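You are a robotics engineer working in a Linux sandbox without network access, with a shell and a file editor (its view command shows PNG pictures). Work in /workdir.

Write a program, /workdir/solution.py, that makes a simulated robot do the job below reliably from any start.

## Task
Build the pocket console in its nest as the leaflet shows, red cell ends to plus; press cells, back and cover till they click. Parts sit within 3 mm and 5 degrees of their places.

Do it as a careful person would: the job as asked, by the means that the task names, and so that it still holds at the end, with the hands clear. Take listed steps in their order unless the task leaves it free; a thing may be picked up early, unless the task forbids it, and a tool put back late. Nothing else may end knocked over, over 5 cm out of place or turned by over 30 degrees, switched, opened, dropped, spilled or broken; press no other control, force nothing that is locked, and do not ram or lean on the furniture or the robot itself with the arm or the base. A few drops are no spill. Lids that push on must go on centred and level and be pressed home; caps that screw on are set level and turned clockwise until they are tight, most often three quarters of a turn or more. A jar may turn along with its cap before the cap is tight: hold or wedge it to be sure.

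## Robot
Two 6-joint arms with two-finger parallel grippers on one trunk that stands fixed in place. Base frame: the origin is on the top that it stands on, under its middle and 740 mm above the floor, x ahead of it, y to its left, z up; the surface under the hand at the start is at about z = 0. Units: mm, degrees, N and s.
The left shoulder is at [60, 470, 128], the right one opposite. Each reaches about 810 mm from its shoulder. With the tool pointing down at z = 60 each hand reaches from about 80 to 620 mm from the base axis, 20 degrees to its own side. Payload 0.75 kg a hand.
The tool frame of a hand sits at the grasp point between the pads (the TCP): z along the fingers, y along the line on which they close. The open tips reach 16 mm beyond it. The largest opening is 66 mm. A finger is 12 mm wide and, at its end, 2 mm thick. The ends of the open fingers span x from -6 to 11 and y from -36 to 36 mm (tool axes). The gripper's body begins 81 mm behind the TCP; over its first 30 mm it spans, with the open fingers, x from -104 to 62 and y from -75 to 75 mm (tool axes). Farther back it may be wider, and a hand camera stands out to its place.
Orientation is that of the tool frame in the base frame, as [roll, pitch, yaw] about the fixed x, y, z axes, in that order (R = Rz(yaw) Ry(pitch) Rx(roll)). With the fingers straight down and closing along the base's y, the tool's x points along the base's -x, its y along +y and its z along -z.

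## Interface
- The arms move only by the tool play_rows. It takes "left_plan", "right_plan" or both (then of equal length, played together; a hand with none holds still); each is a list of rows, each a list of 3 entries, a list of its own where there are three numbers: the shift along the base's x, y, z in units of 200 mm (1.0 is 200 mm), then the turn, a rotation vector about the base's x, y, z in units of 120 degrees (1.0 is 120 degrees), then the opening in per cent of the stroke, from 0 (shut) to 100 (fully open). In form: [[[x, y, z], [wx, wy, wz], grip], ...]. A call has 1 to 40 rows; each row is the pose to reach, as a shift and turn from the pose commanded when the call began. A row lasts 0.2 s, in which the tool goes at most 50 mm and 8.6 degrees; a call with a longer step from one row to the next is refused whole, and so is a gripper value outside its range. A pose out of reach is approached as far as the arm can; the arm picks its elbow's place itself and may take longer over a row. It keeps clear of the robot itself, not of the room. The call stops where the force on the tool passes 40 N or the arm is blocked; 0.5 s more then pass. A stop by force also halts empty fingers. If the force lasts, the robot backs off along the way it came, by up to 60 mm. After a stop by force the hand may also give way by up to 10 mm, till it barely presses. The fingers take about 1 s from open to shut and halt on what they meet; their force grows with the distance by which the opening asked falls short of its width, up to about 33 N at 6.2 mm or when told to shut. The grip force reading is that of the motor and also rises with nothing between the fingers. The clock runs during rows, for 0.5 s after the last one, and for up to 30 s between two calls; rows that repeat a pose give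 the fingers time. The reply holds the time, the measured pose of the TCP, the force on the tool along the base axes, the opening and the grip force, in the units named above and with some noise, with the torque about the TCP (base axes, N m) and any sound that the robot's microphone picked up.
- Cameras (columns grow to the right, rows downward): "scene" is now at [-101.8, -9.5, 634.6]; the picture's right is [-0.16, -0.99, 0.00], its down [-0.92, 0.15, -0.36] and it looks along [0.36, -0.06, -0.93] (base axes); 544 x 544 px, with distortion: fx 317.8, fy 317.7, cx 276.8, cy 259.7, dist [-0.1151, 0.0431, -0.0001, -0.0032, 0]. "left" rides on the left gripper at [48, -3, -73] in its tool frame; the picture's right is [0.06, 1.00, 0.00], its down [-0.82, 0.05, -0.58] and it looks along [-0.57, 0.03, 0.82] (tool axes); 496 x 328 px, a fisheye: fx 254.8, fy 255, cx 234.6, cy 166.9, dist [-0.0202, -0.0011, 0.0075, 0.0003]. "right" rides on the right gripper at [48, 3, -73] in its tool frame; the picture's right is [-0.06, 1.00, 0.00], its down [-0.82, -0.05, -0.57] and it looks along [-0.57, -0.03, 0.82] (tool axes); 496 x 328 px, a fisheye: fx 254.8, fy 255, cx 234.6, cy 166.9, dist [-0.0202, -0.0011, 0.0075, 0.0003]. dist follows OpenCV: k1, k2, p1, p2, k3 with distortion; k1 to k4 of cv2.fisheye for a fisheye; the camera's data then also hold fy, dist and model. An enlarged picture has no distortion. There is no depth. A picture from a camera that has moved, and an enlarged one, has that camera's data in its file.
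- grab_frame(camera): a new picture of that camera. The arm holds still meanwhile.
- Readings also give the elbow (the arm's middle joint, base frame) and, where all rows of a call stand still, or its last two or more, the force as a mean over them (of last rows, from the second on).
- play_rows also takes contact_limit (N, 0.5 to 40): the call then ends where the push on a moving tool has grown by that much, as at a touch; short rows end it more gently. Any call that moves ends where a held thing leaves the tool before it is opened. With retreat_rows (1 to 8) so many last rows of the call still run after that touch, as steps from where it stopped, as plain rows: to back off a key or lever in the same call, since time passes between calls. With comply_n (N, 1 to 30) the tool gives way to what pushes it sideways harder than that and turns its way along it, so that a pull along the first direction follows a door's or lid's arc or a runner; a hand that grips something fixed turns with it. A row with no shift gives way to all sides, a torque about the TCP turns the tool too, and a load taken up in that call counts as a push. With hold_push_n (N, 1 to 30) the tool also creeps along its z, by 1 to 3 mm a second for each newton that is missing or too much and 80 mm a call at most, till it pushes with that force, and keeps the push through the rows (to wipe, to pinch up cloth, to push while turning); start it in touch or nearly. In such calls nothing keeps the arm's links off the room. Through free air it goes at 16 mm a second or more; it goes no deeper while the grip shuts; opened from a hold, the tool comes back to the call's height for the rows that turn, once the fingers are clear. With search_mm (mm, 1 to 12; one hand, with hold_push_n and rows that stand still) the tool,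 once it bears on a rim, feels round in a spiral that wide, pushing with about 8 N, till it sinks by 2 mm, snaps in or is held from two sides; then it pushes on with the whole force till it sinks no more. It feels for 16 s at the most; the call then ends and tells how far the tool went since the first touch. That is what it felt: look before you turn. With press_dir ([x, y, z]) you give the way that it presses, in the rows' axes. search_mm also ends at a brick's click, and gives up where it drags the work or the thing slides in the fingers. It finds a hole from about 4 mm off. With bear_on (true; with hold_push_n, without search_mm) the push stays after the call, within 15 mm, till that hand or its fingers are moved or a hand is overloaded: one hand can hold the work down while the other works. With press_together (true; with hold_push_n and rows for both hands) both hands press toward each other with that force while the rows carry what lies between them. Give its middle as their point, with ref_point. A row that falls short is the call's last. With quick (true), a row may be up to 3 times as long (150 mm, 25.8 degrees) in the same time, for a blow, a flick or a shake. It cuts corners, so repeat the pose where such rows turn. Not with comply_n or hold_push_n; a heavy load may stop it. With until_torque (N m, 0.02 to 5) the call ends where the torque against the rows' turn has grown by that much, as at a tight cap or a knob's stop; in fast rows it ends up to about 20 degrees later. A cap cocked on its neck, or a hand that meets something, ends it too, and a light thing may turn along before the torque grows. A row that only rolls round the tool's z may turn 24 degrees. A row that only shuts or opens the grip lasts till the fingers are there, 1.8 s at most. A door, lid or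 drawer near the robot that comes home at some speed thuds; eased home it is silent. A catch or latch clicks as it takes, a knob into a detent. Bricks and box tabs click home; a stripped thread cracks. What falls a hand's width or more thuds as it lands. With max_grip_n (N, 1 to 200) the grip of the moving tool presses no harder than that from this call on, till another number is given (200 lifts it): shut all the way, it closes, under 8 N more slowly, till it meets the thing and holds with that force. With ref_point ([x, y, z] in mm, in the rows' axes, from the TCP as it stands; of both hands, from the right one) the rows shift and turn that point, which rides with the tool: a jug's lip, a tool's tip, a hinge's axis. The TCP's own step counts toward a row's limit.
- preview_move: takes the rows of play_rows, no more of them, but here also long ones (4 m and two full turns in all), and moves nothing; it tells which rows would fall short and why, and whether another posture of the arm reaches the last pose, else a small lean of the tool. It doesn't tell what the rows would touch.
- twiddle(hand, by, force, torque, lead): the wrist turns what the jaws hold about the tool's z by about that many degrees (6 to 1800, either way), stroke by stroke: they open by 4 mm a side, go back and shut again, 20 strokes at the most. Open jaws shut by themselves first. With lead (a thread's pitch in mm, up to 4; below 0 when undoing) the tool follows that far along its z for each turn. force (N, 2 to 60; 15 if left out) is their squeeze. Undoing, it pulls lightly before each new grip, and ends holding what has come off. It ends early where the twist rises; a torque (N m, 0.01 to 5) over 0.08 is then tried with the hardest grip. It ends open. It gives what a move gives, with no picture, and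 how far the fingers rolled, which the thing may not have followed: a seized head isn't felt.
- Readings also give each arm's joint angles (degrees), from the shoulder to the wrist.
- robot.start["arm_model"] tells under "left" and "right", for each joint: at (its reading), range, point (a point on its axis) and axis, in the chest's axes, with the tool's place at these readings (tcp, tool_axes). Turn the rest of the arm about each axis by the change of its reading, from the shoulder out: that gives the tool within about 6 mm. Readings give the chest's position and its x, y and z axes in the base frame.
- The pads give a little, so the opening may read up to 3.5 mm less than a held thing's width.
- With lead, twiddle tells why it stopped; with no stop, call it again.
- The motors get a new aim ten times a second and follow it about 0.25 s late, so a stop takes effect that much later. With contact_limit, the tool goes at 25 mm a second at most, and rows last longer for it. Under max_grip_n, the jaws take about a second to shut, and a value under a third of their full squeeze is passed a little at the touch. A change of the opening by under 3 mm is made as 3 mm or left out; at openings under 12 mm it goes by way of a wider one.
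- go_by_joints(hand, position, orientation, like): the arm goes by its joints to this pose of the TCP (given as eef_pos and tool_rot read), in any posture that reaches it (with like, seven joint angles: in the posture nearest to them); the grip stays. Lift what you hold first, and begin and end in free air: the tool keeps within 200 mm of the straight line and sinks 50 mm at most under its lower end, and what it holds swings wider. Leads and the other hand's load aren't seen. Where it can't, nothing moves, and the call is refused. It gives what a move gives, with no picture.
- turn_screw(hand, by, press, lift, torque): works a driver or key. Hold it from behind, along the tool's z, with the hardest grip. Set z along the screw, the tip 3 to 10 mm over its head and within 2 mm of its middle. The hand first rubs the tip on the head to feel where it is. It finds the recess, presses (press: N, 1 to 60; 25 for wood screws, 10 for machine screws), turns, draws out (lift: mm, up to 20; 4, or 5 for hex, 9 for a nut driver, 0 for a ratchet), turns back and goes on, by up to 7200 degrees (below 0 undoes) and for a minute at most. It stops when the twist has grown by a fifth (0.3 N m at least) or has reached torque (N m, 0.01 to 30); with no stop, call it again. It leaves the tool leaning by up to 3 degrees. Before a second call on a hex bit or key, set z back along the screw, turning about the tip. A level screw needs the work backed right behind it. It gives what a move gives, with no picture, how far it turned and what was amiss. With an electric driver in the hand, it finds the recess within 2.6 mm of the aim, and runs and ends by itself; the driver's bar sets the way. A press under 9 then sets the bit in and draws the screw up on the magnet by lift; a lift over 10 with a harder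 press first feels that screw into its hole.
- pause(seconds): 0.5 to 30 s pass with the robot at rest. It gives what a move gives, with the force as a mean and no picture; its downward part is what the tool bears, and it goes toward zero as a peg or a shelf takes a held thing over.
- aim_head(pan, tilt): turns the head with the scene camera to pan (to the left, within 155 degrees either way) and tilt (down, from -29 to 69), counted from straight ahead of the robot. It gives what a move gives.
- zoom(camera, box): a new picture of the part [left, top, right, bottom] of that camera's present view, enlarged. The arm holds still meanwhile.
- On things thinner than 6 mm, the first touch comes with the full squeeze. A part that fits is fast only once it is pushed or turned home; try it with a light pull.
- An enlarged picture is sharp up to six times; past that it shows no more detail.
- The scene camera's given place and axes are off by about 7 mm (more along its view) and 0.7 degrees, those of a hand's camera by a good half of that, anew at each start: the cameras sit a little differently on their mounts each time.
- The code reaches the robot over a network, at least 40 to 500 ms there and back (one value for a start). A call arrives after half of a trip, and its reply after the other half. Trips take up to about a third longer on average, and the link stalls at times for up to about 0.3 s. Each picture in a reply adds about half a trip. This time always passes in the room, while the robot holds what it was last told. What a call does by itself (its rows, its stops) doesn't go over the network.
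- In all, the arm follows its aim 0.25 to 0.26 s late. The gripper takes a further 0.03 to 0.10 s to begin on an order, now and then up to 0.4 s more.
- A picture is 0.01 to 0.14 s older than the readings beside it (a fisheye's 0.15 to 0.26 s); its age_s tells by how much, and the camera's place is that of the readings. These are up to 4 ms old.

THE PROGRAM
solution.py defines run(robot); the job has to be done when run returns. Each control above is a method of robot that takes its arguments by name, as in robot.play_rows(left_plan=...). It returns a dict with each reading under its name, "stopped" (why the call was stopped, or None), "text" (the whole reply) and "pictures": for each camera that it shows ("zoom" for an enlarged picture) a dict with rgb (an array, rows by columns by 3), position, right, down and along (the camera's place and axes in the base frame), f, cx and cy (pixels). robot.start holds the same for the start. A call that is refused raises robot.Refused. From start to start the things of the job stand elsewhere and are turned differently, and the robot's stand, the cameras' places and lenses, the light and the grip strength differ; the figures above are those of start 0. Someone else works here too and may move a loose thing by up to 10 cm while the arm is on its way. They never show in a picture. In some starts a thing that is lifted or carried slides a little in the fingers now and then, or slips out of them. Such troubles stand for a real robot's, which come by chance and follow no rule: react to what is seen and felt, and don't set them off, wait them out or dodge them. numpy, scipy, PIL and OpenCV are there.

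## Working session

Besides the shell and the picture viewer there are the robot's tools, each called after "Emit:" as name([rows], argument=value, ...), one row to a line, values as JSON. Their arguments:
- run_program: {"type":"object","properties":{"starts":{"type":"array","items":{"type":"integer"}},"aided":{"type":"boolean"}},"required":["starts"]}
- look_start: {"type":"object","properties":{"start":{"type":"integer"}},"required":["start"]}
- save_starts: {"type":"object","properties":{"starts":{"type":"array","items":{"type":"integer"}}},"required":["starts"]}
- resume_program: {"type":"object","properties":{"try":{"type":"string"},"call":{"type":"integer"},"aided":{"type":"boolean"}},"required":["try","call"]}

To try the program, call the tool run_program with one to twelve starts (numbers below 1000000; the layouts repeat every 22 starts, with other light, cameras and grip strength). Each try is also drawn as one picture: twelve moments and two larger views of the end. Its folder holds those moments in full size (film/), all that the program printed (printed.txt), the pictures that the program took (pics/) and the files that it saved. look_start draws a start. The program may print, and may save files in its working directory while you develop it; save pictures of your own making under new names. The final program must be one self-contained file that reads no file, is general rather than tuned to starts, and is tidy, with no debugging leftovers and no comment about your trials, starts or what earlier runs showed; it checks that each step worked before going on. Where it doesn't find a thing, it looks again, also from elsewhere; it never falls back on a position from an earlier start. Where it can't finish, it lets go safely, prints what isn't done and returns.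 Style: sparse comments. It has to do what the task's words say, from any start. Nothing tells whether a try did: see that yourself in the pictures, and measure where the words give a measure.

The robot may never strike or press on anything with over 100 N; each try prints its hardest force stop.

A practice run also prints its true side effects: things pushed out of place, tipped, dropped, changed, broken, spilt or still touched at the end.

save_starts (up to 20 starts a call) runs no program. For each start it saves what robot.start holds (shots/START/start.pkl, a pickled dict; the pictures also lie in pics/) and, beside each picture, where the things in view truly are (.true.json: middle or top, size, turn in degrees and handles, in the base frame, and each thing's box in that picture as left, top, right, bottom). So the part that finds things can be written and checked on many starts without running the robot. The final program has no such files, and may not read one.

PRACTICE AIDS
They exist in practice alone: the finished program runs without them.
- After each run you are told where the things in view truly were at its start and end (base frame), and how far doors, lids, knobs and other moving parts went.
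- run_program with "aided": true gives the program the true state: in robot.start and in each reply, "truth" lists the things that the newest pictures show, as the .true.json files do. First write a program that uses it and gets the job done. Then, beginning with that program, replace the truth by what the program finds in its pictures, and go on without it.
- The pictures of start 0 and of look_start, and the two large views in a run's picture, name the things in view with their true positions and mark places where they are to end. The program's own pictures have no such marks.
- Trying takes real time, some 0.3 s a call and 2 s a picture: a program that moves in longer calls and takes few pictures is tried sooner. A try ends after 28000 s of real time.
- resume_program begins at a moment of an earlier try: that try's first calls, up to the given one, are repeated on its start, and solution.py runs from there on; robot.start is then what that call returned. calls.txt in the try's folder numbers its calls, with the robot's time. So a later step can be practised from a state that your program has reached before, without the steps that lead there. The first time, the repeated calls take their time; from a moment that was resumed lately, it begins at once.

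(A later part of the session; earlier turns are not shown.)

```bash
cd /workdir; cat src/f_arm.py; cat an7.py
```

```text
# ---------------------------------------------------------------- the arms

class Trouble(Exception):
    """A step did not work out."""


class Lost(Trouble):
    """A part is not where it was thought to be."""


TIP = pose([3.7, 0, 15.3], rot([0, 0.4, 0]))


class Calibration:
    """Kalman filter for the errors of the arms and the head, and for where the fixtures stand."""

    def __init__(self):
        self.x, self.P, self.slots = np.zeros(0), np.zeros((0, 0)), {}

    def enter(self, key, value, spread):
        if key not in self.slots:
            self.slots[key] = slice(len(self.x), len(self.x) + len(value))
            self.x, self.P = np.r_[self.x, value], block_diag(self.P, np.eye(len(value)))
        slot = self.slots[key]
        self.P[slot], self.P[:, slot] = 0, 0
        self.x[slot], self.P[slot, slot] = value, np.diag(np.square(spread))

    def of(self, key):
        return self.x[self.slots[key]]

    def miss(self, eye, fixture, seen, centre, x):
        """How far the fixture's place is from where the eye saw it, and how that changes with the estimate."""
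        def at(x):
            return gap(eye.posed(x[self.slots[eye]]) @ seen @ centre, fixture.posed(x[self.slots[fixture]]) @ centre)

        r, J = at(x), np.zeros((6, len(x)))
        for k in np.r_[self.slots[eye], self.slots[fixture]]:
            J[:, k] = (at(x + 0.01 * (np.arange(len(x)) == k)) - r) / 0.01
        return r, J

    def doubt(self, eye, fixture):
        J = self.miss(eye, fixture, inv(eye.T) @ fixture.T, np.eye(4), self.x)[1]
        return np.sqrt(np.trace((J @ self.P @ J.T)[:3, :3]))

    def observe(self, eye, fixture, found):
        """Takes in a fit of a fixture, and gives its pose back as the eye now sees it."""
        seen, centre = inv(eye.T) @ found.T, shift(*apply(inv(found.T), found.centre))
        slot, x = self.slots[fixture], self.x
        self.P[slot, slot] += np.diag(np.square([0.15, 0.15, 0.02, 0.05]))
        noise = 2 * found.doubt + np.diag(np.square([0.3, 0.3, 0.3, 0.12, 0.12, 0.12]))
        for _ in range(2):
            r, J = self.miss(eye, fixture, seen, centre, x)
            r = r + J @ (self.x - x)
            S = J @ self.P @ J.T + noise
            surprise = r @ np.linalg.solve(S, r)
            gain = self.P @ J.T @ np.linalg.inv(S + noise * max(0.0, surprise / 12 - 1))
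            x = self.x - gain @ r
        self.x, self.P = x, self.P - gain @ J @ self.P
        return eye.T @ seen


class Eye:
    """Something that carries a camera."""

    def __init__(self, robot, name, calibration, picture):
        self.robot, self.name, self.calibration = robot, name, calibration
        self.lens, self.camera = View(picture), np.eye(4)

    @property
    def T(self):
        return self.posed(self.calibration.of(self))

    def picture(self, point=None, radius=0.0):
        """The whole picture, or an enlarged one of a ball round a point."""
        lens = self.lens
        lens.T = self.T @ self.camera
        if point is None:
            return self.placed(View(self.robot.grab_frame(camera=self.name)["pictures"][self.name]))
        half = np.clip(radius * scale(lens, point), lens.size[0] / 12, lens.size.min() / 2 - 1)
        u, v = np.clip(lens.project(point), half, lens.size - half)
        box = [float(edge) for edge in (u - half, v - half, u + half, v + half)]
        return self.placed(View(self.robot.zoom(camera=self.name, box=box)["pictures"]["zoom"]))


class Head(Eye):
    def __init__(self, robot, calibration):
        robot.aim_head(pan=0, tilt=68)
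        super().__init__(robot, "scene", calibration, robot.grab_frame(camera="scene")["pictures"]["scene"])
        self.mount = self.lens.T
        calibration.enter(self, np.zeros(6), [7, 7, 9, 0.7, 0.7, 0.7])

    def posed(self, errors):
        return nudge(self.mount, errors)

    def placed(self, view):
        view.T, view.own = self.T, []
        return view


class Arm(Eye):
    """Moves one hand in the calibrated frame, making up for each joint's sag and friction."""

    FRICTION = np.array([0.15, 0.75, 0.35, 0.08, 0.12, 0.12])
    STIFFNESS = np.array([130.0, 130.0, 227.0, 78.0, 100.0, 20.0])

    def __init__(self, robot, name, calibration):
        start = robot.start
        super().__init__(robot, name, calibration, start["pictures"][name])
        chest = pose(start["chest position"], Rotation.from_matrix(np.array(start["chest axes"]).T).as_matrix())
        self.chain = Chain(start["arm_model"][name], chest)
        self.base = self.chain.point[1]
        calibration.enter(self, np.zeros(12), [0.8, 0.6, 0.4, 3, 3, 3, 0.4, 0.4, 0.6, 0.25, 0.25, 0.25])
        self.read(start)
        self.mount = inv(self.tool) @ self.lens.T
        self.camera = inv(TIP) @ self.mount
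        self.command, self.opening, self.squeeze, self.load = self.tool, 66, 15.0, None
        self.sag, self.lost = np.array([0, 0.5, 0.3, 0, 0, 0]), True

    def read(self, reply):
        name = self.name
        self.tool = pose(reply[name + "_eef_pos"],
                         Rotation.from_euler("xyz", reply[name + "_tool_rot"], degrees=True).as_matrix())
        self.q = self.chain.ik(self.tool, np.array(reply[name + "_joint angles"])[self.chain.live])
        self.width, self.reply = reply[name + "_grip_width"], reply

    def placed(self, view):
        self.tool = view.T @ inv(self.mount)
        self.q = self.chain.ik(self.tool, self.q)
        view.T, view.own = self.T @ self.camera, [(jaws(round(2 * self.width) / 2), self.T)]
        return view

    def errors(self, errors=None):
        errors = self.calibration.of(self) if errors is None else errors
        return errors[:6], TIP @ nudge(np.eye(4), errors[6:])

    def posed(self, errors=None, q=None):
        offsets, tip = self.errors(errors)
        return self.chain.fk((self.q if q is None else q) + offsets) @ tip

    def solve(self, T, near=None):
        """Joint readings that put the hand at T with the wrist unflipped, or None."""
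        offsets, tip = self.errors()
        tool = T @ inv(tip)
        if near is None:
            out = tool[:3, 3] - 220 * tool[:3, 2] - self.base
            waist = self.chain.at[0] + self.chain.axis[0, 2] * wrap(np.degrees(
                np.arctan2(out[1], out[0]) - np.arctan2(*(self.chain.point[4] - self.base)[1::-1])))
            near = np.array([waist, 0.0, 110.0, 0.0, 70.0, 0.0])
            axis = self.chain.forward(near)[1][3:, 5]
            level = between(tool[:3, 2], self.chain.fk(near)[:3, 2]) @ tool[:3, :3]
            near[5] = rotvec(level @ self.chain.fk(near)[:3, :3].T) @ axis
        q = self.chain.ik(tool, near + offsets)
        if np.abs(gap(self.chain.fk(q), tool)).max() > 0.01:
            return None
        q = wrap(q - offsets)
        within = np.all((q > self.chain.range[:, 0] + 4) & (q < self.chain.range[:, 1] - 4))
        return q if within and abs(q[3]) < 100 and q[4] > 18 else None

    def joints(self, T, near=None):
        q = self.solve(T, near)
        if q is None:
            raise Trouble(f"the {self.name} arm cannot reach {np.round(T[:3, 3])}")
        return q

    def route(self, poses, q=None):
        """Joint readings through the poses that keep the fingertips on straight lines."""
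        path = [self.q if q is None else q]
        for T in poses:
            a = path[-1]
            b = self.joints(T, a if np.linalg.norm(gap(self.posed(q=a), T)[3:]) < 30 else None)
            A, B = (apply(self.chain.fk(end), TIP[:3, 3]) for end in (a, b))
            length = np.linalg.norm(B - A)
            steps = np.linspace(0, 1, 2 + int(max(length / 30, np.abs(b - a).max() / 7)))
            for s in np.r_[steps[1:-1], 0.15 * steps[-2] + 0.85]:
                q = a + s * (b - a)
                on_line = pose(A + s * (B - A), (self.chain.fk(q) @ TIP)[:3, :3])
                path.append(self.chain.ik(on_line @ inv(TIP), q))
            path.append(b)
        return path[1:]

    def batches(self, poses):
        """Cuts commanded poses into the rows of calls."""
        steps, start, last = [], self.command, self.command
        for T in poses:
            d = gap(last, T)
            n = int(max(np.linalg.norm(d[:3]) / 48, np.linalg.norm(d[3:]) / 8.4)) + 1
            steps, last = steps + [blend(last, T, (i + 1) / n) for i in range(n)], T
        while steps:
            rows = []
            while steps and len(rows) < 40 and not (rows and np.linalg.norm(rows[-1][1]) > 1.37):
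                last = steps.pop(0)
                d = gap(start, last)
                rows.append([(d[:3] / 200).tolist(), (d[3:] / 120).tolist(), self.opening / 0.66])
            start = last
            yield {self.name + "_plan": rows}, last

    def send(self, poses):
        for plan, self.command in self.batches(poses):
            self.read(self.robot.play_rows(max_grip_n=self.squeeze, **plan))
            if self.reply["stopped"]:
                self.command, self.lost = self.chain.fk(self.q - self.sag), True
                raise Trouble(f"the {self.name} arm was stopped: {self.reply['stopped']}")

    def can_go(self, path):
        """Asks the robot whether its own body is in the way."""
        plan = next(self.batches([self.chain.fk(q - self.sag) for q in path]))[0]
        return "fall short" not in self.robot.preview_move(**plan)["text"]

    def regain(self):
        """Commands the present pose outright, in free air, so that the command is known again."""
        T = self.chain.fk(self.q - self.sag)
        like = np.zeros(7)
        like[self.chain.live] = self.q
        self.read(self.robot.go_by_joints(hand=self.name, position=T[:3, 3].tolist(), like=like.tolist(),
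                                          orientation=Rotation.from_matrix(T[:3, :3]).as_euler("xyz", True).tolist()))
        self.command, self.lost = T, False

    def follow(self, path):
        """Goes along joint readings, leaning into each joint's friction on the way and easing off at the end."""
        aims, way, last = [], np.zeros(6), self.q
        for q in path:
            way = np.where(np.abs(q - last) > 0.012, np.sign(q - last), way)
            aims.append(q - self.sag + way * self.FRICTION)
            last = q
        self.send([self.chain.fk(aim) for aim in aims + aims[-1:] + [last - self.sag]])
        if np.abs(self.q - last).max() > 4:
            self.command, self.lost = self.chain.fk(self.q - self.sag), True
            raise Trouble(f"the {self.name} arm fell short")
        self.sag += 0.35 * (self.q - last)

    def move(self, *poses):
        self.follow(self.route(poses))

    def slopes(self):
        """The fingertips' motion for each joint."""
        tool, J = self.chain.forward(self.q)
        J[:3] += np.radians(np.cross(J[3:].T, tool[:3, :3] @ TIP[:3, 3]).T)
        return J

    def commanded(self, step, stuck=0.4):
        """The shift to command for a small step, given that the shoulder lags."""
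        J = self.slopes()
        return np.linalg.solve(np.eye(3) - stuck * np.outer(J[:3, 1], np.linalg.inv(J)[1, :3]), step)

    def align(self, T, tilt=1.0, yaw=0.5):
        """Turns the hand about its fingertips; the robot follows turns only to some tenths of a degree."""
        for _ in range(4):
            miss = gap(self.T, T)[3:]
            if np.linalg.norm(miss[:2]) < tilt and abs(miss[2]) < yaw:
                return
            miss[:2] *= 0.8 * (np.linalg.norm(miss[:2]) > tilt)
            self.send([nudge(self.command @ TIP, np.r_[0, 0, 0, miss]) @ inv(TIP)] * 2)

    def creep(self, T, within=(0.4, 0.7), pace=3.0, tries=16):
        """Feels its way to T by shifts alone, along the line to it; gives what is left."""
        start, lead = self.T[:3, 3], np.zeros(3)
        way = unit(T[:3, 3] - start)
        for _ in range(tries):
            left = gap(self.T, T)[:3]
            if np.linalg.norm(left[:2]) < within[0] and abs(left[2]) < within[1]:
                break
            miss = np.clip(left - way * max(0.0, left @ way - pace), -4, 4)
            step = self.commanded(1.4 * miss - lead)
            step[2], lead = max(step[2], min(left[2], 0) - 0.7), 0.7 * miss
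            self.send([shift(*step) @ self.command] * 2)
        return gap(self.T, T)[:3]

    def sink(self, T, pace=1.3):
        """Goes straight down to T, or until something bears the hand; gives the height that is left."""
        heights, lead = [self.T[2, 3] - T[2, 3]], np.zeros(3)
        while heights[-1] > 0.25 and (len(heights) < 4 or heights[-4] - heights[-1] > 0.6):
            miss = np.clip(gap(self.T, T)[:3], -1, 1) * [1, 1, 0]
            step = self.commanded(1.2 * miss - lead - [0, 0, min(pace, heights[-1] + 0.4)])
            self.send([shift(*step) @ self.command] * 2)
            heights, lead = heights + [self.T[2, 3] - T[2, 3]], 0.7 * miss
        return heights[-1]

    def stir(self, radius, sink, turns=4, twist=0.0):
        """Sinks while circling ever wider, so that a part on a rim finds its seat."""
        poses, n = [], 8 * turns
        for k in range(1, n + 1):
            size, angle = min(1.0, 0.4 + k / n, (n - k) / 4), k * np.pi / 4
            step = self.commanded(radius * size * np.array([np.cos(angle), np.sin(angle), 0])) - [0, 0, sink * k / n]
            poses.append(nudge(self.command @ TIP, np.r_[step, 0, 0, twist * size * np.sin(0.6 * angle)]) @ inv(TIP))
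        self.send(poses)

    def push(self, force):
        """Winds the joints up so that the fingertips press straight down with so many newtons more."""
        wind = np.degrees(np.degrees(self.slopes()[2]) / -1000 * force / self.STIFFNESS)
        aim, n = self.chain.ik(self.command, self.q), 2 + int(abs(force) / 4)
        self.send([self.chain.fk(aim + wind * (k + 1) / n) for k in range(n)])

    def set_opening(self, width):
        width = int(np.clip(round(width), 0, 66))
        if width != self.opening:
            self.opening = width
            self.send([self.command] * 3)

    def find_fingers(self):
        """Measures how the camera sits on the hand."""
        views = []
        for width in (66, 24):
            self.set_opening(width)
            tips = [apply(self.T, [0, y, -4]) for y in ((-33, 33) if width > 30 else (0,))]
            views.append([self.picture(tip, 24) for tip in tips])
            for view in views[-1]:
                view.T = self.camera
        starts = [shift(x, y, z) for x, y, z in ((0, 0, 0), (4, 4, 0), (4, -4, 0), (-4, 4, 0), (-4, -4, 0))]
        spread = (5, 5, 5, 0.4, 0.4, 0.4)
        rough = max((fit(views[0], jaws(66), T, reach=4, spread=spread, prior=np.eye(4), count=150) for T in starts),
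                    key=lambda found: found.score)
        fits = [fit(group, jaws(width), rough.T, reach=1, spread=spread, prior=np.eye(4), centre=np.zeros(3))
                for group, width in zip(views, (66, 24))]
        if min(found.score for found in fits) < 0.6:
            raise Trouble(f"the {self.name} fingers were not made out")
        weights = [np.linalg.inv(found.doubt) for found in fits]
        mean = np.linalg.solve(sum(weights), sum(w @ gap(np.eye(4), found.T) for w, found in zip(weights, fits)))
        self.camera = inv(nudge(np.eye(4), mean)) @ self.camera
        self.set_opening(66)
from an4 import *
import itertools
SS={s:segments(f'016_start{s}',s) for s in (0,2,7,17)}; CH={s:chain(start(s),'right') for s in SS}
def slopes(ch,q):
    tool,J=ch.forward(q); J[:3]+=np.radians(np.cross(J[3:].T,tool[:3,:3]@TIP[:3,3]).T); return J
DATA=[]
for s,S in SS.items():
    for g in S:
        if g[-1]['T'][2,3]>g[0]['T'][2,3]+2: continue
        DATA.append((np.hypot(*(g[0]['T'][:2,3]-[60,-470])),slopes(CH[s],g[0]['q']),np.linalg.inv(CH[s].forward(g[0]['q'])[1]),np.array([l['q'] for l in g]),np.array([l['qc'] for l in g])))
def evaluate(P,verbose=False):
    rng=np.random.default_rng(0); E=[]; N=400
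    for r,J,Ji,q,c in DATA:
        mid=np.array([0,P['s0']-P['s1']*r-1,P['em'],0,0.02,0])+rng.normal(size=(N,6))*np.array([.5,1.5,1,.6,1,1])*P['own']+rng.normal(size=(N,3))*P['phi']@Ji[:,3:].T
        band=np.array([P['b0'],1,P['b2'],P['b3'],P['b4'],.15])*(1+rng.normal(size=(N,6))*np.array([.2,0,.15,.2,.25,.2]))
        X=np.c_[mid,band]; creep=np.array([P['c0'],P['c1'],P['c2'],P['c3'],P['c4'],.2])
        for k in range(len(q)-1):
            lag=c[k+1]-q[k]; size=min(1,.3+np.linalg.norm(J[:3]@(c[k+1]-c[k]))/P['sz'])
            X[:,:6]+=rng.normal(size=(N,3))*P['jit']*size@Ji[:,3:].T+rng.normal(size=(N,6))*P['walk']
            x=lag-X[:,:6]; ins=np.clip(x,-X[:,6:],X[:,6:]); G=creep*ins+P['beta']*(x-ins); d=q[k+1]-q[k]
            E.append(np.r_[J[:3]@(d-G.mean(0)),J[:3]@d,k])
            G=G+rng.normal(size=(N,6))*P['n']+rng.normal(size=(N,3))*P['nphi']@Ji[:,3:].T; a=X-X.mean(0); b=G-G.mean(0)
            X=X+(d-G)@np.linalg.solve(b.T@b,b.T@a)
    E=np.array(E); lat=np.linalg.norm(E[:,:2],axis=1)
    if verbose:
        small=np.linalg.norm(E[:,3:6],axis=1)<1.2
        for n,m in (('first',E[:,6]==0),('later',E[:,6]>1),('small',(E[:,6]>1)&small)): print(n,m.sum(),'lat 50/90',np.percentile(lat[m],[50,90]),'z',np.percentile(abs(E[m,2]),[50,90]),'move',np.percentile(np.linalg.norm(E[m,3:5],axis=1),[50,90]))
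    return np.mean(np.minimum(lat,1))+.5*np.mean(np.minimum(abs(E[:,2]),1.5))
P=dict(s0=.5,s1=.0015,em=-.3,own=.1,phi=.13,b0=.2,b2=.5,b3=.1,b4=.25,c0=.12,c1=.03,c2=.1,c3=.3,c4=.12,jit=.05,walk=.02,beta=.95,n=.025,nphi=.025,sz=3.)
best=evaluate(P,True); print(best)
for rnd in range(3):
    for k in P:
        for f in ((1.4,.7) if k not in('beta','b2','s0','em') else (1.05,.95) if k=='beta' else (1.15,.87)):
            Q=dict(P); Q[k]*=f; e=evaluate(Q)
            if e<best-.0005: best,P=e,Q; break
print({k:round(v,4) for k,v in P.items()}); print(evaluate(P,True))
```

```bash
cd /workdir; cat src/g_bench.py src/h_parts.py
```

```text
# ---------------------------------------------------------------- the things on the bench

class Fixture:
    """A tray, or the face in its nest; the calibration keeps its place."""

    def __init__(self, name, calibration, shape, under=None):
        self.name, self.calibration, self.shape, self.under = name, calibration, shape, under

    @staticmethod
    def posed(place):
        return shift(*place[:3]) @ turn(z=place[3])

    @property
    def T(self):
        return self.posed(self.calibration.of(self))


class Part:
    """A loose part; it is on a fixture, another part or a hand, or on nothing while its place is unknown.

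    turns is the order of its symmetry about z, and axis the one that it is round about, if any.
    """

    def __init__(self, name, shape, tray, home, base, seat, grips, entry, turns=1, axis=None, click=False):
        self.name, self.shape, self.tray, self.base, self.seat = name, shape, tray, base, seat
        self.grips, self.entry, self.turns, self.axis, self.click = grips, entry, turns, axis, click
        self.on, self.local = (None, None) if home is None else (tray, shift(*home))
        self.points = np.vstack([skin(solid, max(1.2, shape.size / 25)) for solid in shape.solids])
        self.seated, self.squeeze = False, 15.0

    @property
    def T(self):
        return self.on.T @ self.local

    @property
    def middle(self):
        return apply(self.T, self.shape.middle)

    def put(self, on, T):
        self.on, self.local = on, inv(on.T) @ T

    def like(self, T, other):
        """Of the poses that look the same as T, the one turned most like the other."""
        if self.axis is not None:
            return pose(T[:3, 3], between(other[:3, self.axis], T[:3, self.axis]) @ other[:3, :3])
        return max((T @ turn(z=360 * k / self.turns) for k in range(self.turns)),
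                   key=lambda same: np.trace(same[:3, :3].T @ other[:3, :3]))


class Grip:
    """Jaws closing to a width on a band at a height, their ends reaching past it by the bite; or from end to end."""

    def __init__(self, width, height, bite, sides=range(0, 360, 15), endwise=False):
        self.width, self.height, self.bite, self.sides, self.endwise = width, height, bite, sides, endwise

    def hand(self, side, pitch=0.0):
        tip = turn(x=np.sign(pitch) * 90) if self.endwise else turn(y=pitch)
        return shift(z=self.height) @ turn(z=side) @ tip @ shift(z=-self.bite) @ DOWN

    def pitches(self):
        sizes = np.array([90] if self.endwise else [0, 10, 20, 32, 45, 60, 75, 90, 105, 120, 135, 150])
        return [pitch for pitch in np.unique([sizes, -sizes])]


def parts_list(face, keys, boards):
    across_x, across_y = (-90, 90), (0, 180)
    round_grips = [Grip(12.6, 9.4, 1.4), Grip(12.6, 8.1, 1.7), Grip(12.6, 6.6, 1.2), Grip(11, 5.5, 1.5, endwise=True)]
    board = Part("board", board_shape(), boards, (2, 0, 14.4), face, shift(z=32), [Grip(48, 0.8, 1.2, across_x)], 5.2)
    back = Part("back", back_shape(), boards, (76, 0, 4), face, shift(z=WALL), [Grip(57.8, 11, 2, across_x)], 6, 2,
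                click=True)
    return [
        Part("speaker", speaker_shape(), keys, None, face, shift(-16, 47, FLOOR),
             [Grip(11.4, 6.6, 1.6), Grip(18, 1.5, 1.2), Grip(8.1, 4, 1.5, endwise=True)], 2.6, axis=2),
        Part("screen", screen_shape(), keys, (52, 46, 10), face, shift(z=FLOOR), [Grip(49.5, 4.2, 1.7, across_y)], 3.8),
        Part("teal key", round_key_shape(TEAL), keys, None, face, shift(9, 42, 16.8), round_grips, 5.3, axis=2),
        Part("orange key", round_key_shape(ORANGE), keys, None, face, shift(1, 57, 16.8), round_grips, 5.3, axis=2),
        Part("cross key", cross_key_shape(), keys, None, face, shift(-3, -50, 16.5),
             [Grip(25, 9.3, 1.6), Grip(25, 8, 1.8), Grip(11, 5.5, 1.5, endwise=True)], 5.6, 4),
        *[Part(name, shoulder_key_shape(), keys, (-50.5, home, 10), face, shift(27.55, seat, FLOOR),
               [Grip(7.75, 6.5, 1.7, across_x)], 9.9)
          for name, home, seat in (("left shoulder key", 34, 52), ("right shoulder key", -30, -52))],
        Part("oval pad", oval_pad_shape(), keys, (-2, -58, 10), face, shift(5, 49.5, 24.6) @ turn(z=28.07),
             [Grip(14.7, 4.7, 1.7, across_x)], 3.3, 2),
        Part("round pad", round_pad_shape(), keys, (54, -60, 10), face, shift(-3, -50, 24), [Grip(25.1, 5, 0.9)], 3.6, 4),
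        board,
        *[Part(name, cell_shape(), boards, (home, -46, 14.8), board, shift(seat, 0, 7.3), [Grip(10, 0, 2.0, across_x)],
               8.5, axis=1, click=True) for name, home, seat in (("far cell", -56, 13), ("near cell", -88, -13))],
        back,
        Part("cover", cover_shape(), boards, (-72, 46, 11.6), back, shift(z=13.1), [Grip(46.4, 6, 1.5, across_x)], 3.7, 2,
             click=True)]


def vantage(point, distance, yaw, slant):
    """The hand's pose whose camera sees a point over the fingers, slant degrees from the upright."""
    T = turn(z=yaw) @ turn(y=20 - slant) @ DOWN
    seen = np.array([44, 0, -88]) + rot([0, -20, 0]) @ [0, 0, distance]
    return pose(point - T[:3, :3] @ seen, T[:3, :3])


class Bench:
    """What stands where, and how to get a hand there and look at it."""

    def __init__(self, robot):
        self.robot, self.calibration = robot, Calibration()
        self.head = Head(robot, self.calibration)
        self.left, self.right = (Arm(robot, name, self.calibration) for name in ("left", "right"))
        self.face = Fixture("face", self.calibration, face_shape(), nest_shape())
        self.keys = Fixture("key tray", self.calibration, key_tray_shape())
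        self.boards = Fixture("board tray", self.calibration, board_tray_shape())
        self.fixtures, self.parts = [], parts_list(self.face, self.keys, self.boards)

    def bodies(self, *without):
        known = [part for part in self.parts if self.ground(part) is not None]
        return ([TABLE, FEET] + [(fixture.under, fixture.T) for fixture in self.fixtures if fixture.under]
                + [(thing.shape, thing.T) for thing in self.fixtures + known if thing not in without])

    def ground(self, thing):
        """The fixture or hand that a thing rests on in the end."""
        while isinstance(thing, Part):
            thing = thing.on
        return thing if isinstance(thing, Arm) or thing in self.fixtures else None

    def nearest(self, point):
        return min(self.fixtures, key=lambda f: (f.under or f.shape).clearance(apply(inv(f.T), [point]), 400))

    def level(self, point, *without):
        """The height of what lies under a point."""
        return 200 - cast(self.bodies(*without), np.r_[point[:2], 200], np.array([[0, 0, -1.0]]))[0][0]

    def clearance(self, points, bodies, within=4.0):
        return min(shape.clearance(apply(inv(T), points), within) for shape, T in bodies)

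    def room_for(self, hand, width, bodies):
        """The gap that the fingers keep; the hand's bulk must keep 8 mm more."""
        fingers, bulk = hand_points(width)
        return min(self.clearance(apply(hand, fingers), bodies),
                   self.clearance(apply(hand, bulk), bodies + [POST_AND_LEAFLET], 12) - 8)

    # ---- moving

    def travel(self, arm, T):
        """Goes to a pose over the top of whatever stands between."""
        points = np.vstack(hand_points(round(arm.width)) + ((apply(arm.load.local, arm.load.points),) if arm.load else ()))
        a, b = arm.T[:2, 3], T[:2, 3]
        route = np.linspace(a, b, 2 + int(np.linalg.norm(b - a) / 15))
        reach, top = 45 + (arm.load.shape.size if arm.load else 0), 13.0
        for shape, P in self.bodies(arm.load)[2:]:
            near = cdist(apply(P, shape.middles)[:, :2], route).min(1) < shape.radii + reach
            top = max([top] + [apply(P, np.r_[s.low, s.high])[:, 2].max() for s, n in zip(shape.solids, near) if n])
        ends = [shift(z=max(0.0, top + 8 - apply(P, points)[:, 2].min())) @ P for P in (arm.T, T)]
        arm.move(*[high for high, low in zip(ends, (arm.T, T)) if high[2, 3] > low[2, 3] + 1], T)
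        if arm.lost:
            arm.regain()

    def park(self, arm):
        T = shift(205, np.sign(arm.base[1]) * 330, 170) @ DOWN
        if np.linalg.norm(gap(arm.T, T)) > 30:
            self.travel(arm, T)

    def take_turn(self, arm):
        self.park(self.left if arm is self.right else self.right)

    def view_from(self, arm, point, distance, yaws, slant):
        """Goes to the first of the vantages that is free and in easy reach, and tells its yaw."""
        bodies = self.bodies(arm.load)
        for further in (0, 30, 60):
            for yaw in yaws:
                T = vantage(point, distance + further, yaw, slant)
                if self.room_for(T, round(arm.width), bodies) >= 3.9 and arm.solve(T) is not None:
                    self.travel(arm, T)
                    return yaw
        raise Trouble(f"the {arm.name} hand has no view of {np.round(point)}")

    # ---- fixtures

    def around(self, *without):
        bodies = self.bodies(*without)
        return lambda view: bodies + view.own

    def hunt(self, view, fixture, reach):
        """Fits a fixture that may be well off its expected place."""
        others, shape, best = self.around(fixture)(view), fixture.shape, Fit(fixture.T)
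        sight, wide = unit(view.T[:3, 3] - fixture.T[:3, 3]), (20, 20, 20, 5, 5, 5)
        for depth in (0, 8, -8, 16, -16):
            T = slide(view, shape, shift(*depth * sight) @ fixture.T, others, reach, (-6, -3, 0, 3, 6))[0]
            for span in (6, 3):
                moved = [(s, T @ inv(fixture.T) @ P) for s, P in others[2:-len(view.own) or None]]
                found = fit([view], shape, T, moved + view.own + [(TABLE[0], T)], span, wide)
                T = found.T
            best = max(best, found, key=lambda f: f.score * min(1, f.count / 60))
        return best

    def survey(self, eye, fixture, views=None, centre=None):
        """Measures a fixture, and with it the eye's own errors; gives its pose as seen, or None."""
        views = views or [eye.picture()]
        doubt, found = self.calibration.doubt(eye, fixture), Fit(fixture.T)
        if doubt < 2:
            found = fit(views, fixture.shape, fixture.T, self.around(fixture), 1.5, (2, 2, 1.5, 1, 1, 1), centre=centre)
        if found.score < GOOD + 0.08:
            found = max(found, self.hunt(views[0], fixture, np.clip(3 * doubt, 10, 40)), key=lambda f: f.score)
        if found.score < GOOD or found.count < 40:
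            return None
        if np.linalg.norm(gap(found.T, fixture.T)[:2]) > 2.5 + 4 * doubt:
            self.calibration.enter(fixture, self.calibration.of(fixture), [20, 20, 0.3, 10])
        return self.calibration.observe(eye, fixture, found)

    def find_fixture(self, fixture):
        """Searches the head's picture for a fixture."""
        if fixture in self.fixtures:
            self.fixtures.remove(fixture)
        group = [(shape, np.eye(4)) for shape in (fixture.shape, fixture.under) if shape]
        group += [(part.shape, part.local) for part in self.parts if part.on is fixture]
        sheet = Sheet(self.head.picture(), self.bodies(), np.array([160, 0, 10.0]), (180, 430), 3.0)
        self.fixtures.append(fixture)
        for _, point, yaw in sheet.matches(group, np.arange(-60, 61, 4)):
            self.calibration.enter(fixture, [*point[:2], 0, yaw], [12, 12, 0.7, 3])
            if self.survey(self.head, fixture, [self.head.picture(point, 1.15 * group[0][0].size + 25)]) is not None:
                return
        self.fixtures.remove(fixture)
        raise Trouble(f"the {fixture.name} was not found")

    def calibrate(self, arm, tray):
        self.take_turn(arm)
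        inward = -np.sign(arm.base[1])
        arm.find_fingers()
        for fixture, distance, yaw, slant in ((tray, 220, 0, 20), (tray, 190, 90 * inward, 40),
                                              (self.face, 180, 90 * inward, 15), (self.face, 170, 0, 30)):
            for attempt in range(3):
                self.view_from(arm, fixture.T[:3, 3], distance + 25 * attempt, yaw + np.array([0, 25, -25]), slant)
                if self.survey(arm, fixture) is not None:
                    break
                if attempt:
                    self.park(arm)
                    self.find_fixture(fixture)
            else:
                raise Trouble(f"the {arm.name} hand could not measure the {fixture.name}")


GOOD = 0.62


# ---------------------------------------------------------------- finding and measuring parts

class Finder(Bench):
    def arm_for(self, point):
        return self.left if point[1] > max(self.face.T[1, 3] + 90, 40) else self.right

    def glance(self, arm, point):
        """Checks the hand against the fixture next to a point."""
        fixture = self.nearest(point)
        view = arm.picture()
        found = fit([view], fixture.shape, fixture.T, self.around(fixture), 2.0, (2, 2, 1.5, 1, 1, 1),
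                    centre=apply(inv(fixture.T), point))
        if found.score < GOOD or found.count < 40:
            return False
        self.calibration.observe(arm, fixture, found)
        return True

    def spots(self, view, part, middle, half, pitch, count):
        sheet = Sheet(view, self.around(part)(view), middle, (half, half), pitch)
        yaws = [0] if part.axis == 2 or part.turns == 4 else np.arange(0, 360 / part.turns, 10)
        found = sheet.matches([(part.shape, shift(*-part.shape.middle))], yaws, count)
        return [(merit, point) for merit, point, _ in found if merit > 0.1]

    def candidates(self, part, last):
        """Places where a part may be: near its last, as the head sees the bench, and as the hands do."""
        if last is not None:
            yield last
        fixtures = sorted(self.fixtures, key=lambda f: np.linalg.norm(f.T[:3, 3] - (part.tray.T[:3, 3] if last is None else last)))
        for fixture in fixtures:
            self.park(self.left)
            self.park(self.right)
            middle = fixture.T[:3, 3] + [0, 0, 10 if fixture is not self.face else 20]
            for _, point in self.spots(self.head.picture(middle, 160), part, middle, 150, 1.2, 2):
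                yield point
        for fixture in fixtures:
            for x, y in ((0, 0), (-60, -60), (60, -60), (60, 60), (-60, 60)):
                middle = fixture.T[:3, 3] + [x, y, 10]
                arm = self.arm_for(middle)
                self.take_turn(arm)
                self.view_from(arm, middle, 220, YAWS + (180 if x < 0 else 0), 20)
                for _, point in self.spots(arm.picture(), part, middle, 110, 1.0, 1):
                    yield point

    def study(self, part, point):
        """Looks at a place from several sides, and takes note of the part if it is there."""
        arm, size = self.arm_for(point), part.shape.size
        self.take_turn(arm)
        arm.set_opening(66)
        views, points, yaws = [], [], []
        for slant in (15, 50, 50):
            order = sorted(YAWS, key=lambda yaw: -min([100] + [abs(wrap(yaw - other)) for other in yaws[1:]]))
            yaws.append(self.view_from(arm, point, 100 + 2 * size, order, slant))
            self.glance(arm, point)
            view = arm.picture(point, 2 * size + (14 if views else 30))
            seen = self.spots(view, part, point, 2 * size + (8 if views else 24), size / 14, 1)
            if seen:
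                views.append(view)
                points.append(seen[0][1])
                point = meet([view.T[:3, 3] for view in views], points, point)
            elif not views:
                return False
        found = recognise(views, part, point, self.around(part))
        if found.score < GOOD - 0.1 or len(views) < 2:
            return False
        part.put(self.nearest(point), found.T)
        return True

    def locate(self, part):
        last = part.middle if self.ground(part) is not None else None
        part.on = None
        for point in self.candidates(part, last):
            try:
                if self.study(part, point):
                    return
            except Trouble:
                continue
        raise Trouble(f"the {part.name} was not found")

    def measure(self, arm, part, spread, axes=np.eye(3), reach=5.0):
        """Fits a part that is about where it is thought to be; None if it is not made out there."""
        shape, around = part.shape, self.around(part)
        views = [arm.picture(part.middle, shape.size + reach + 4) if shape.size < 50 else arm.picture()]
        best = Fit(part.T)
        for wide in (False, True):
            T = slide(views[0], shape, part.T, around(views[0]), reach, (-6, 0, 6))[0] if wide else part.T
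            found = fit(views, shape, T, around, 1.5, spread, part.T, axes)
            best = max(best, found, key=lambda f: f.score)
            if best.score > GOOD + 0.12:
                break
        return best if best.score > GOOD - 0.1 and best.count > 15 else None


YAWS = np.array([0, 30, -30, 60, -60, 90, -90, 120, -120, 150, -150, 180])
```

```bash
cd /workdir; cat src/i_job.py src/e_pose.py; cat exp/log.py exp/e11.py
```

```text
# ---------------------------------------------------------------- handling

def slant(hand):
    return 180 - lean(hand)


def cramp(room):
    """A cost that rises as the fingers' room shrinks."""
    return 4.0 / (min(room, 3.0) + 1.2) - 0.95


class Builder(Finder):
    def reachable(self, arm, hand):
        return all(arm.solve(T) is not None for T in (hand, hand @ shift(z=-25)))

    def swing(self, arm, hand):
        """A small cost for hands that are tilted, or turned far from the arm's own direction."""
        q = arm.solve(hand)
        return 0.02 * slant(hand) + 0.002 * abs(q[5]) + 0.01 * max(0.0, abs(q[5]) - 140)

    def seating(self, arm, part, hold, width):
        """The cost and pose, on its base, of the best way to seat a part that is held so; or None."""
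        best, bodies = None, self.bodies(part)
        for spin in np.arange(0, 360, 15 if part.axis == 2 else 360 / part.turns):
            seat = part.seat @ turn(z=spin)
            hand = part.base.T @ seat @ inv(hold)
            if slant(hand) < 25 and self.reachable(arm, hand):
                room = self.room_for(hand, round(width) + 3, bodies)
                cost = self.swing(arm, hand) + cramp(max(room, -1))
                if room > -0.3 and (best is None or cost < best[0]):
                    best = cost, seat
        return best

    def resting(self, arm, part, hold, width):
        """The pose in which to lay a held part on its tray as nearly upright as may be; or None."""
        bodies, tray, options = self.bodies(part), part.tray, []
        ball = np.c_[circle(0, 0, part.shape.size + 1, 12), np.full(12, 3.0)]
        spots = [apply(tray.T, spot) for spot in lattice([0, 0, 4.0], (72, 72), 6.0).reshape(-1, 3)]
        raised = [(shape, T) for shape, T in bodies if shape is not tray.shape]
        raised.append((Shape([s for s in tray.shape.solids if s.middle[2] > 4]), tray.T))
        spots.sort(key=lambda spot: -self.clearance(np.vstack([ball, [0, 0, 3]]) + spot, raised[2:], 8.0)
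                   + 0.02 * np.linalg.norm(spot - tray.T[:3, 3] - [20, 40, 0]))
        upright = pose(R=between(hold[:3, 2], [0, 0, -1.0]))
        lacking = rotvec(upright)
        for allowed in (50, 44, 38, 30, 20, 10, 0):
            tipped = pose(R=rot(lacking * min(1.0, allowed / max(np.linalg.norm(lacking), 1e-6))))
            for spot in spots[:2]:
                for yaw in YAWS:
                    hand = turn(z=yaw) @ DOWN @ tipped
                    points = apply(hand @ hold, part.points)
                    hand = shift(*spot - [*apply(hand @ hold, part.shape.middle)[:2], points[:, 2].min()]) @ hand
                    if self.reachable(arm, hand):
                        room = self.room_for(hand, round(width) + 4, bodies)
                        if room > 0.3:
                            options.append((self.swing(arm, hand) + cramp(room), hand @ hold))
            if options:
                return min(options, key=lambda option: option[0])[1]
        return None

    def choose_grasp(self, arm, part):
        """The grip, the hand's pose on the part and the opening that serve best."""
        bodies, options, best = self.bodies(part), [], None
        for rank, grip in enumerate(part.grips):
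            for pitch in grip.pitches():
                fingers = apply(grip.hand(grip.sides[0], pitch), hand_points(grip.width + 1.0)[0])
                if part.shape.clearance(fingers, 1.0) < 0:
                    continue
                detours = (abs(pitch) > 22) + 0.6 * (abs(pitch) > 62) + 0.6 * (abs(pitch) > 92) + grip.endwise
                for side in grip.sides:
                    hand = part.T @ grip.hand(side, pitch)
                    if slant(hand) < 52:
                        options.append((0.3 * rank + 0.03 * abs(pitch) + 0.02 * slant(hand) + 4 * detours, grip, side, pitch))
        seatings = {}
        for least, grip, side, pitch in sorted(options, key=lambda option: option[0]):
            if best and least + 0.4 > best[0]:
                break
            local = grip.hand(side, pitch)
            hand = part.T @ local
            if not self.reachable(arm, hand):
                continue
            room, spare = max((self.room_for(hand, round(grip.width) + spare, bodies) * spare / 8, spare) for spare in (8, 4))
            if room < -0.3:
                continue
            key = grip, pitch, side if part.axis != 2 else 0
            if key not in seatings:
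                seatings[key] = (self.seating(arm, part, inv(local), grip.width) or [4.0 * (abs(pitch) < 22)])[0]
            cost = least + self.swing(arm, hand) - 0.02 * slant(hand) + cramp(room) + seatings[key]
            if (best is None or cost < best[0]) and arm.can_go([arm.joints(hand)]):
                best = cost, grip, local, round(grip.width) + spare
        if best is None:
            raise Trouble(f"there is no way to take hold of the {part.name}")
        return best[1:]

    def pick(self, arm, part):
        grip, local, opening = self.choose_grasp(arm, part)

        def hand(back):
            return part.T @ local @ shift(z=-back)

        self.take_turn(arm)
        arm.opening = min(66, opening + 14 * (self.room_for(hand(24), opening + 14, self.bodies(part)) > 2))
        self.travel(arm, hand(24))
        self.glance(arm, part.middle)
        before, found = part.T, self.measure(arm, part, (6, 6, 0.4, 1.5, 1.5, 6))
        if found is None:
            raise Lost(f"the {part.name} is not where it was")
        part.put(part.on, part.like(found.T, before) if part.axis is not None else found.T)
        arm.opening = min(66, opening)
        arm.align(hand(0))
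        arm.creep(hand(10), (0.8, 2.0), 6.0)
        arm.align(hand(0))
        left = arm.creep(hand(0), (0.5, 0.45))
        if np.linalg.norm(left) > 1.3:
            raise Trouble(f"the fingers did not get round the {part.name}")
        arm.squeeze = part.squeeze
        arm.set_opening(0)
        if not -4 < arm.width - grip.width < 1.5:
            arm.set_opening(opening)
            raise Lost(f"the {part.name} was not gripped")
        part.put(arm, part.T)
        part.local[1, 3] -= apply(part.local, [0, 0, grip.height])[1]
        arm.load, arm.span = part, grip.width
        arm.creep(shift(z=5) @ arm.T, (1.5, 2.0), tries=6)
        arm.move(shift(z=20) @ arm.T)

    def look_in_hand(self, arm):
        part = arm.load
        found = self.measure(arm, part, (2, 0.3, 0.4, 1, 4, 1), arm.T[:3, :3], 4.0)
        if found is None:
            raise Trouble(f"the {part.name} is not seen in the hand")
        part.put(arm, found.T)

    def let_go(self, arm, on, spare=3):
        part, arm.load = arm.load, None
        part.put(on, part.T)
        arm.set_opening(arm.span + spare)
        arm.creep(arm.T @ shift(z=-7), (1.5, 2.0), 2.5, tries=7)
        arm.move(arm.T @ shift(z=-17))

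    def set_down(self, arm):
        part = arm.load
        rest = self.resting(arm, part, part.local, arm.span)
        if rest is None:
            raise Trouble(f"there is no place to lay the {part.name} down")
        hand = rest @ inv(part.local)
        self.travel(arm, shift(z=16) @ hand)
        self.glance(arm, rest[:3, 3])
        arm.creep(shift(z=3) @ hand, (1.5, 1.5), 6.0)
        arm.sink(hand)
        self.let_go(arm, part.tray, 5)

    def seat(self, arm, seat):
        part = arm.load

        def hand(up):
            return shift(z=up) @ part.base.T @ seat @ inv(part.local)

        self.travel(arm, hand(part.entry + 16))
        for attempt in range(3):
            self.glance(arm, apply(part.base.T, seat[:3, 3]))
            self.look_in_hand(arm)
            arm.align(hand(0))
            arm.creep(hand(part.entry + 5), (0.7, 1.5), 6.0)
            arm.align(hand(0), 1.0, min(1.0, 20 / part.shape.size))
            self.glance(arm, apply(part.base.T, seat[:3, 3]))
            arm.creep(hand(part.entry + 1.5), (0.3, 0.7))
            left = arm.sink(hand(0))
            for radius in (2.0, 3.5):
                if left > 1.0:
                    arm.stir(radius, 1.5)
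                    left = arm.sink(hand(0))
            if left <= 1.0:
                return self.let_go(arm, part.base)
            arm.creep(hand(part.entry + 8), (2.0, 2.0), tries=8)
        raise Trouble(f"the {part.name} does not go into its seat")

    def sits(self, arm, part):
        """Looks whether a part lies in its place."""
        self.glance(arm, part.middle)
        found = self.measure(arm, part, (2, 2, 0.3, 5, 5, 4))
        if found is None:
            return False
        part.put(part.base, found.T)
        goal = part.base.T @ part.seat
        miss = gap(goal @ shift(*part.shape.middle), part.like(found.T, goal) @ shift(*part.shape.middle))
        return np.linalg.norm(miss[:3]) < 1.3 and np.linalg.norm(miss[3:]) < 4

    def fit_in(self, part):
        if self.ground(part) is None:
            self.locate(part)
        for attempt in range(5):
            arm = self.arm_for(part.middle)
            self.pick(arm, part)
            self.look_in_hand(arm)
            seating = self.seating(arm, part, part.local, arm.span)
            if seating is None:
                self.set_down(arm)
                self.locate(part)
                continue
            self.seat(arm, seating[1])
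            part.seated = self.sits(arm, part)
            return


# ---------------------------------------------------------------- how a loose part lies

def attitudes(part):
    """Rotations that cover the ways in which a part can come to rest."""
    found = []
    for tilt in np.arange(0, 181, 15 if part.shape.size < 20 else 90):
        flat = tilt in (0, 180)
        if flat or tilt == 90 or part.axis == 2 or part.turns == 4:
            ways = [0] if flat else np.linspace(0, 360, int(20 * np.sin(np.radians(tilt))) + 1, endpoint=False)
            spins = [0] if part.axis == 2 else np.arange(0, 360 / part.turns, 15 if flat else 90)
            found += [turn(z=way) @ turn(y=tilt) @ turn(z=spin) for way in ways for spin in spins]
    return found


def meet(eyes, points, prior):
    """The place nearest to the lines from the eyes through the points."""
    across = [np.eye(3) - np.outer(unit(p - eye), unit(p - eye)) for eye, p in zip(eyes, points)]
    return np.linalg.solve(sum(across) + 0.003 * np.eye(3), sum(a @ eye for a, eye in zip(across, eyes)) + 0.003 * prior)


def recognise(views, part, point, around):
    """Finds a part's pose near a point, from views of several sides."""
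    shape, eyes, others = part.shape, [view.T[:3, 3] for view in views], [around(view) for view in views]

    def refine(T):
        return fit(views, shape, T, around, 0.13 * shape.size, (3, 3, 3, 12, 12, 12), slack=0.25, count=120)

    for reach, stride in ((7.0, 4), (3.5, 1)):
        ranked = []
        for R in attitudes(part)[::stride]:
            T = shift(*point) @ R @ shift(*-shape.middle)
            slid = [slide(view, shape, T, near, reach, count=60, steps=5) for view, near in zip(views, others)]
            middle = meet(eyes, [apply(S, shape.middle) for S, _ in slid], point)
            ranked.append((sum(evidence for _, evidence in slid), shift(*middle - point) @ T))
        ranked = [T for _, T in sorted(ranked, key=lambda entry: -entry[0])]
        point = np.median([apply(T, shape.middle) for T in ranked[:5]], 0)
    tried = []
    for T in ranked:
        if len(tried) < 8 and all(np.linalg.norm(gap(other, part.like(T, other))[3:]) > 20 for other in tried):
            tried.append(T)
    best = max(map(refine, tried), key=lambda found: found.evidence)
    if part.turns == 4:
        best = max([best] + [refine(best.T @ turn(z=spin)) for spin in range(10, 90, 10)], key=lambda found: found.evidence)
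    return best


import pickle, time
LOG=[]; _P=[]
def say(*a):
    _P.append(' '.join(str(np.round(x,2)) if isinstance(x,(float,np.ndarray,np.floating)) else str(x) for x in a)); open('say.txt','a').write(_P[-1]+'\n')
np.set_printoptions(precision=2,suppress=True,linewidth=200)
NPIC=[0]; VIEWS={}; NOW=[0.0]; BENCH=[None]
_pic=Eye.picture
def _picture(self,point=None,radius=0.0):
    v=_pic(self,point,radius); NPIC[0]+=1; v.n=NPIC[0]; v.eye=self.name; v.width=getattr(self,'width',0)
    d={k:x for k,x in v.__dict__.items() if k not in('rgb','own','slopes')}; d['hand']=self.T; d['t']=NOW[0]; d['q']=getattr(self,'q',None)
    d['jpg']=cv2.imencode('.jpg',v.rgb[...,::-1],[cv2.IMWRITE_JPEG_QUALITY,96,cv2.IMWRITE_JPEG_SAMPLING_FACTOR,cv2.IMWRITE_JPEG_SAMPLING_FACTOR_444])[1]
    b=BENCH[0]
    if b: d['world']={t.name:t.T for t in b.fixtures+[p for p in b.parts if b.ground(p) is not None]}
    VIEWS[v.n]=d
    return v
Eye.picture=_picture
_read=Arm.read
def _rd(self,reply):
    _read(self,reply); NOW[0]=reply['time']
    LOG.append(dict(kind='read',arm=self.name,t=reply['time'],q=self.q.copy(),T=self.T if self in self.calibration.slots else None,cmd=getattr(self,'command',None),w=self.width,opening=getattr(self,'opening',66),f=reply[self.name+'_ft_force'],ff=reply[self.name+'_finger_force'],stopped=reply.get('stopped'),truth=reply.get('truth'),
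       extra={k:v for k,v in reply.items() if not k.startswith(('left','right','chest','head','pictures','text','truth','time','stopped','arm_model'))}))
    if LOG[-1]['extra'] or reply.get('stopped'): say('     EXTRA',LOG[-1]['extra'],reply.get('stopped'))
Arm.read=_rd
import traceback
def _short(x):
    if isinstance(x,Fit): return f'Fit({x.score:.2f},{int(x.count)})'
    if isinstance(x,(Part,Fixture,Eye)): return x.name
    if isinstance(x,np.ndarray) and x.shape==(4,4): return f'<{x[0,3]:.1f} {x[1,3]:.1f} {x[2,3]:.1f} l{lean(x):.0f}>'
    if isinstance(x,np.ndarray): return str(x) if x.size<7 else '..'
    if isinstance(x,(float,np.floating)): return f'{x:.2f}'
    if isinstance(x,(tuple,list)): return '('+' '.join(_short(y) for y in x[:7])+')'
    if isinstance(x,Grip): return f'grip{x.width}/{x.height}'
    return str(x)[:40]
DEPTH=[0]
def watch(cls,name,args=True):
    f=getattr(cls,name)
    def g(self,*a,**k):
        t0=NOW[0]; n0=len(LOG); DEPTH[0]+=1; r='?'
        try:
            r=f(self,*a,**k); return r
        except Exception as e: r='!! '+str(e); raise
        finally:
            DEPTH[0]-=1; calls=sum(l['kind']=='read' for l in LOG[n0:])
            say(f'{t0:4.0f}+{NOW[0]-t0:<3.0f}#{NPIC[0]:<3}'+' '*DEPTH[0]+name,*([_short(x) for x in a[:args if args is not True else 9]] if args else []),f'[{calls}]','->',r if isinstance(r,str) else _short(r))
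            LOG.append(dict(kind='call',name=name,t0=t0,t=NOW[0],n0=n0,a=[x for x in a if isinstance(x,np.ndarray)]))
    setattr(cls,name,g)
for n in ('creep','sink','stir','push'): watch(Arm,n,1)
for n in ('study','locate','measure','choose_grasp','resting','pick','set_down','seat','sits','let_go','fit_in'): watch(Builder,n,2)
_lih=Builder.look_in_hand
def _look(self,arm):
    L=arm.load.local.copy(); _lih(self,arm); m=shift(*arm.load.shape.middle); say('     in hand moved',gap(L@m,arm.load.local@m),'width',arm.width)
Builder.look_in_hand=_look
_fit=fit
def fit(views,shape,T,*a,**k):
    F=_fit(views,shape,T,*a,**k); b=BENCH[0]
    name=([t.name for t in [b.face,b.keys,b.boards]+b.parts if t.shape is shape] or ['other'])[0] if b else '?'
    LOG.append(dict(kind='fit',name=name,views=[getattr(v,'n',0) for v in views],T0=T,T=F.T,score=F.score,count=F.count,t=NOW[0]))
    return F
_obs=Calibration.observe
def _observe(self,eye,fixture,found):
    c=shift(*apply(inv(found.T),found.centre)); d=gap(fixture.T@c,found.T@c); T=_obs(self,eye,fixture,found)
    say(f'{NOW[0]:4.0f}    #{NPIC[0]:<3}   obs',eye.name,fixture.name,found.score,int(found.count),d); return T
Calibration.observe=_observe
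_bi=Bench.__init__
def _binit(self,robot):
    _bi(self,robot); BENCH[0]=self
Bench.__init__=_binit
def dump(): pickle.dump(dict(log=LOG,views=VIEWS),open('log.pkl','wb'))
NAMES={'orange key':'round orange keycap','teal key':'round teal keycap','cross key':'cross keycap','speaker':'small speaker'}
def run(robot):
    try:
        b=Builder(robot)
        for f in (b.face,b.keys,b.boards): b.find_fixture(f)
        b.park(b.left); b.park(b.right)
        tr={}
        if 'MOCK' in globals():
            for p in MOCK.parts: tr[NAMES.get(p.name)]=dict(centre=apply(MOCK.pose[p],p.shape.middle),tilt=lean(MOCK.pose[p]))
        else:
            for t in robot.start['truth']+robot.grab_frame(camera='scene').get('truth',[]): tr[t['name']]=t
        b.head.picture(b.keys.T[:3,3]+[0,0,10],160); say('HEAD',NPIC[0])
        b.calibrate(b.right,b.keys)
        arm=b.right
        for p in b.parts:
            if p.on is None:
                t=tr[NAMES[p.name]]; n0=NPIC[0]
                try: ok=b.study(p,np.array(t['centre'],float))
                except Trouble as e: ok=False
                say('STUDY',p.name,n0,NPIC[0],ok,np.array(t['centre']),t['tilt'],*((p.middle,lean(p.T)) if ok else ()))
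        for p in b.parts[:NPARTS]:
            if p.on is None: continue
            try: b.fit_in(p)
            except Trouble as e:
                say('FAILED',p.name,e)
                if arm.load: b.let_go(arm,p.tray); p.on=None
                arm.move(shift(z=30)@arm.T)
        b.park(b.right)
    except Exception: say(traceback.format_exc()[-900:])
    finally: dump()
NPARTS=9
_loc=Finder.locate
def _locate(self,part):
    if not self.study(part,part.middle): raise Trouble('not found again')
Builder.locate=_locate
```

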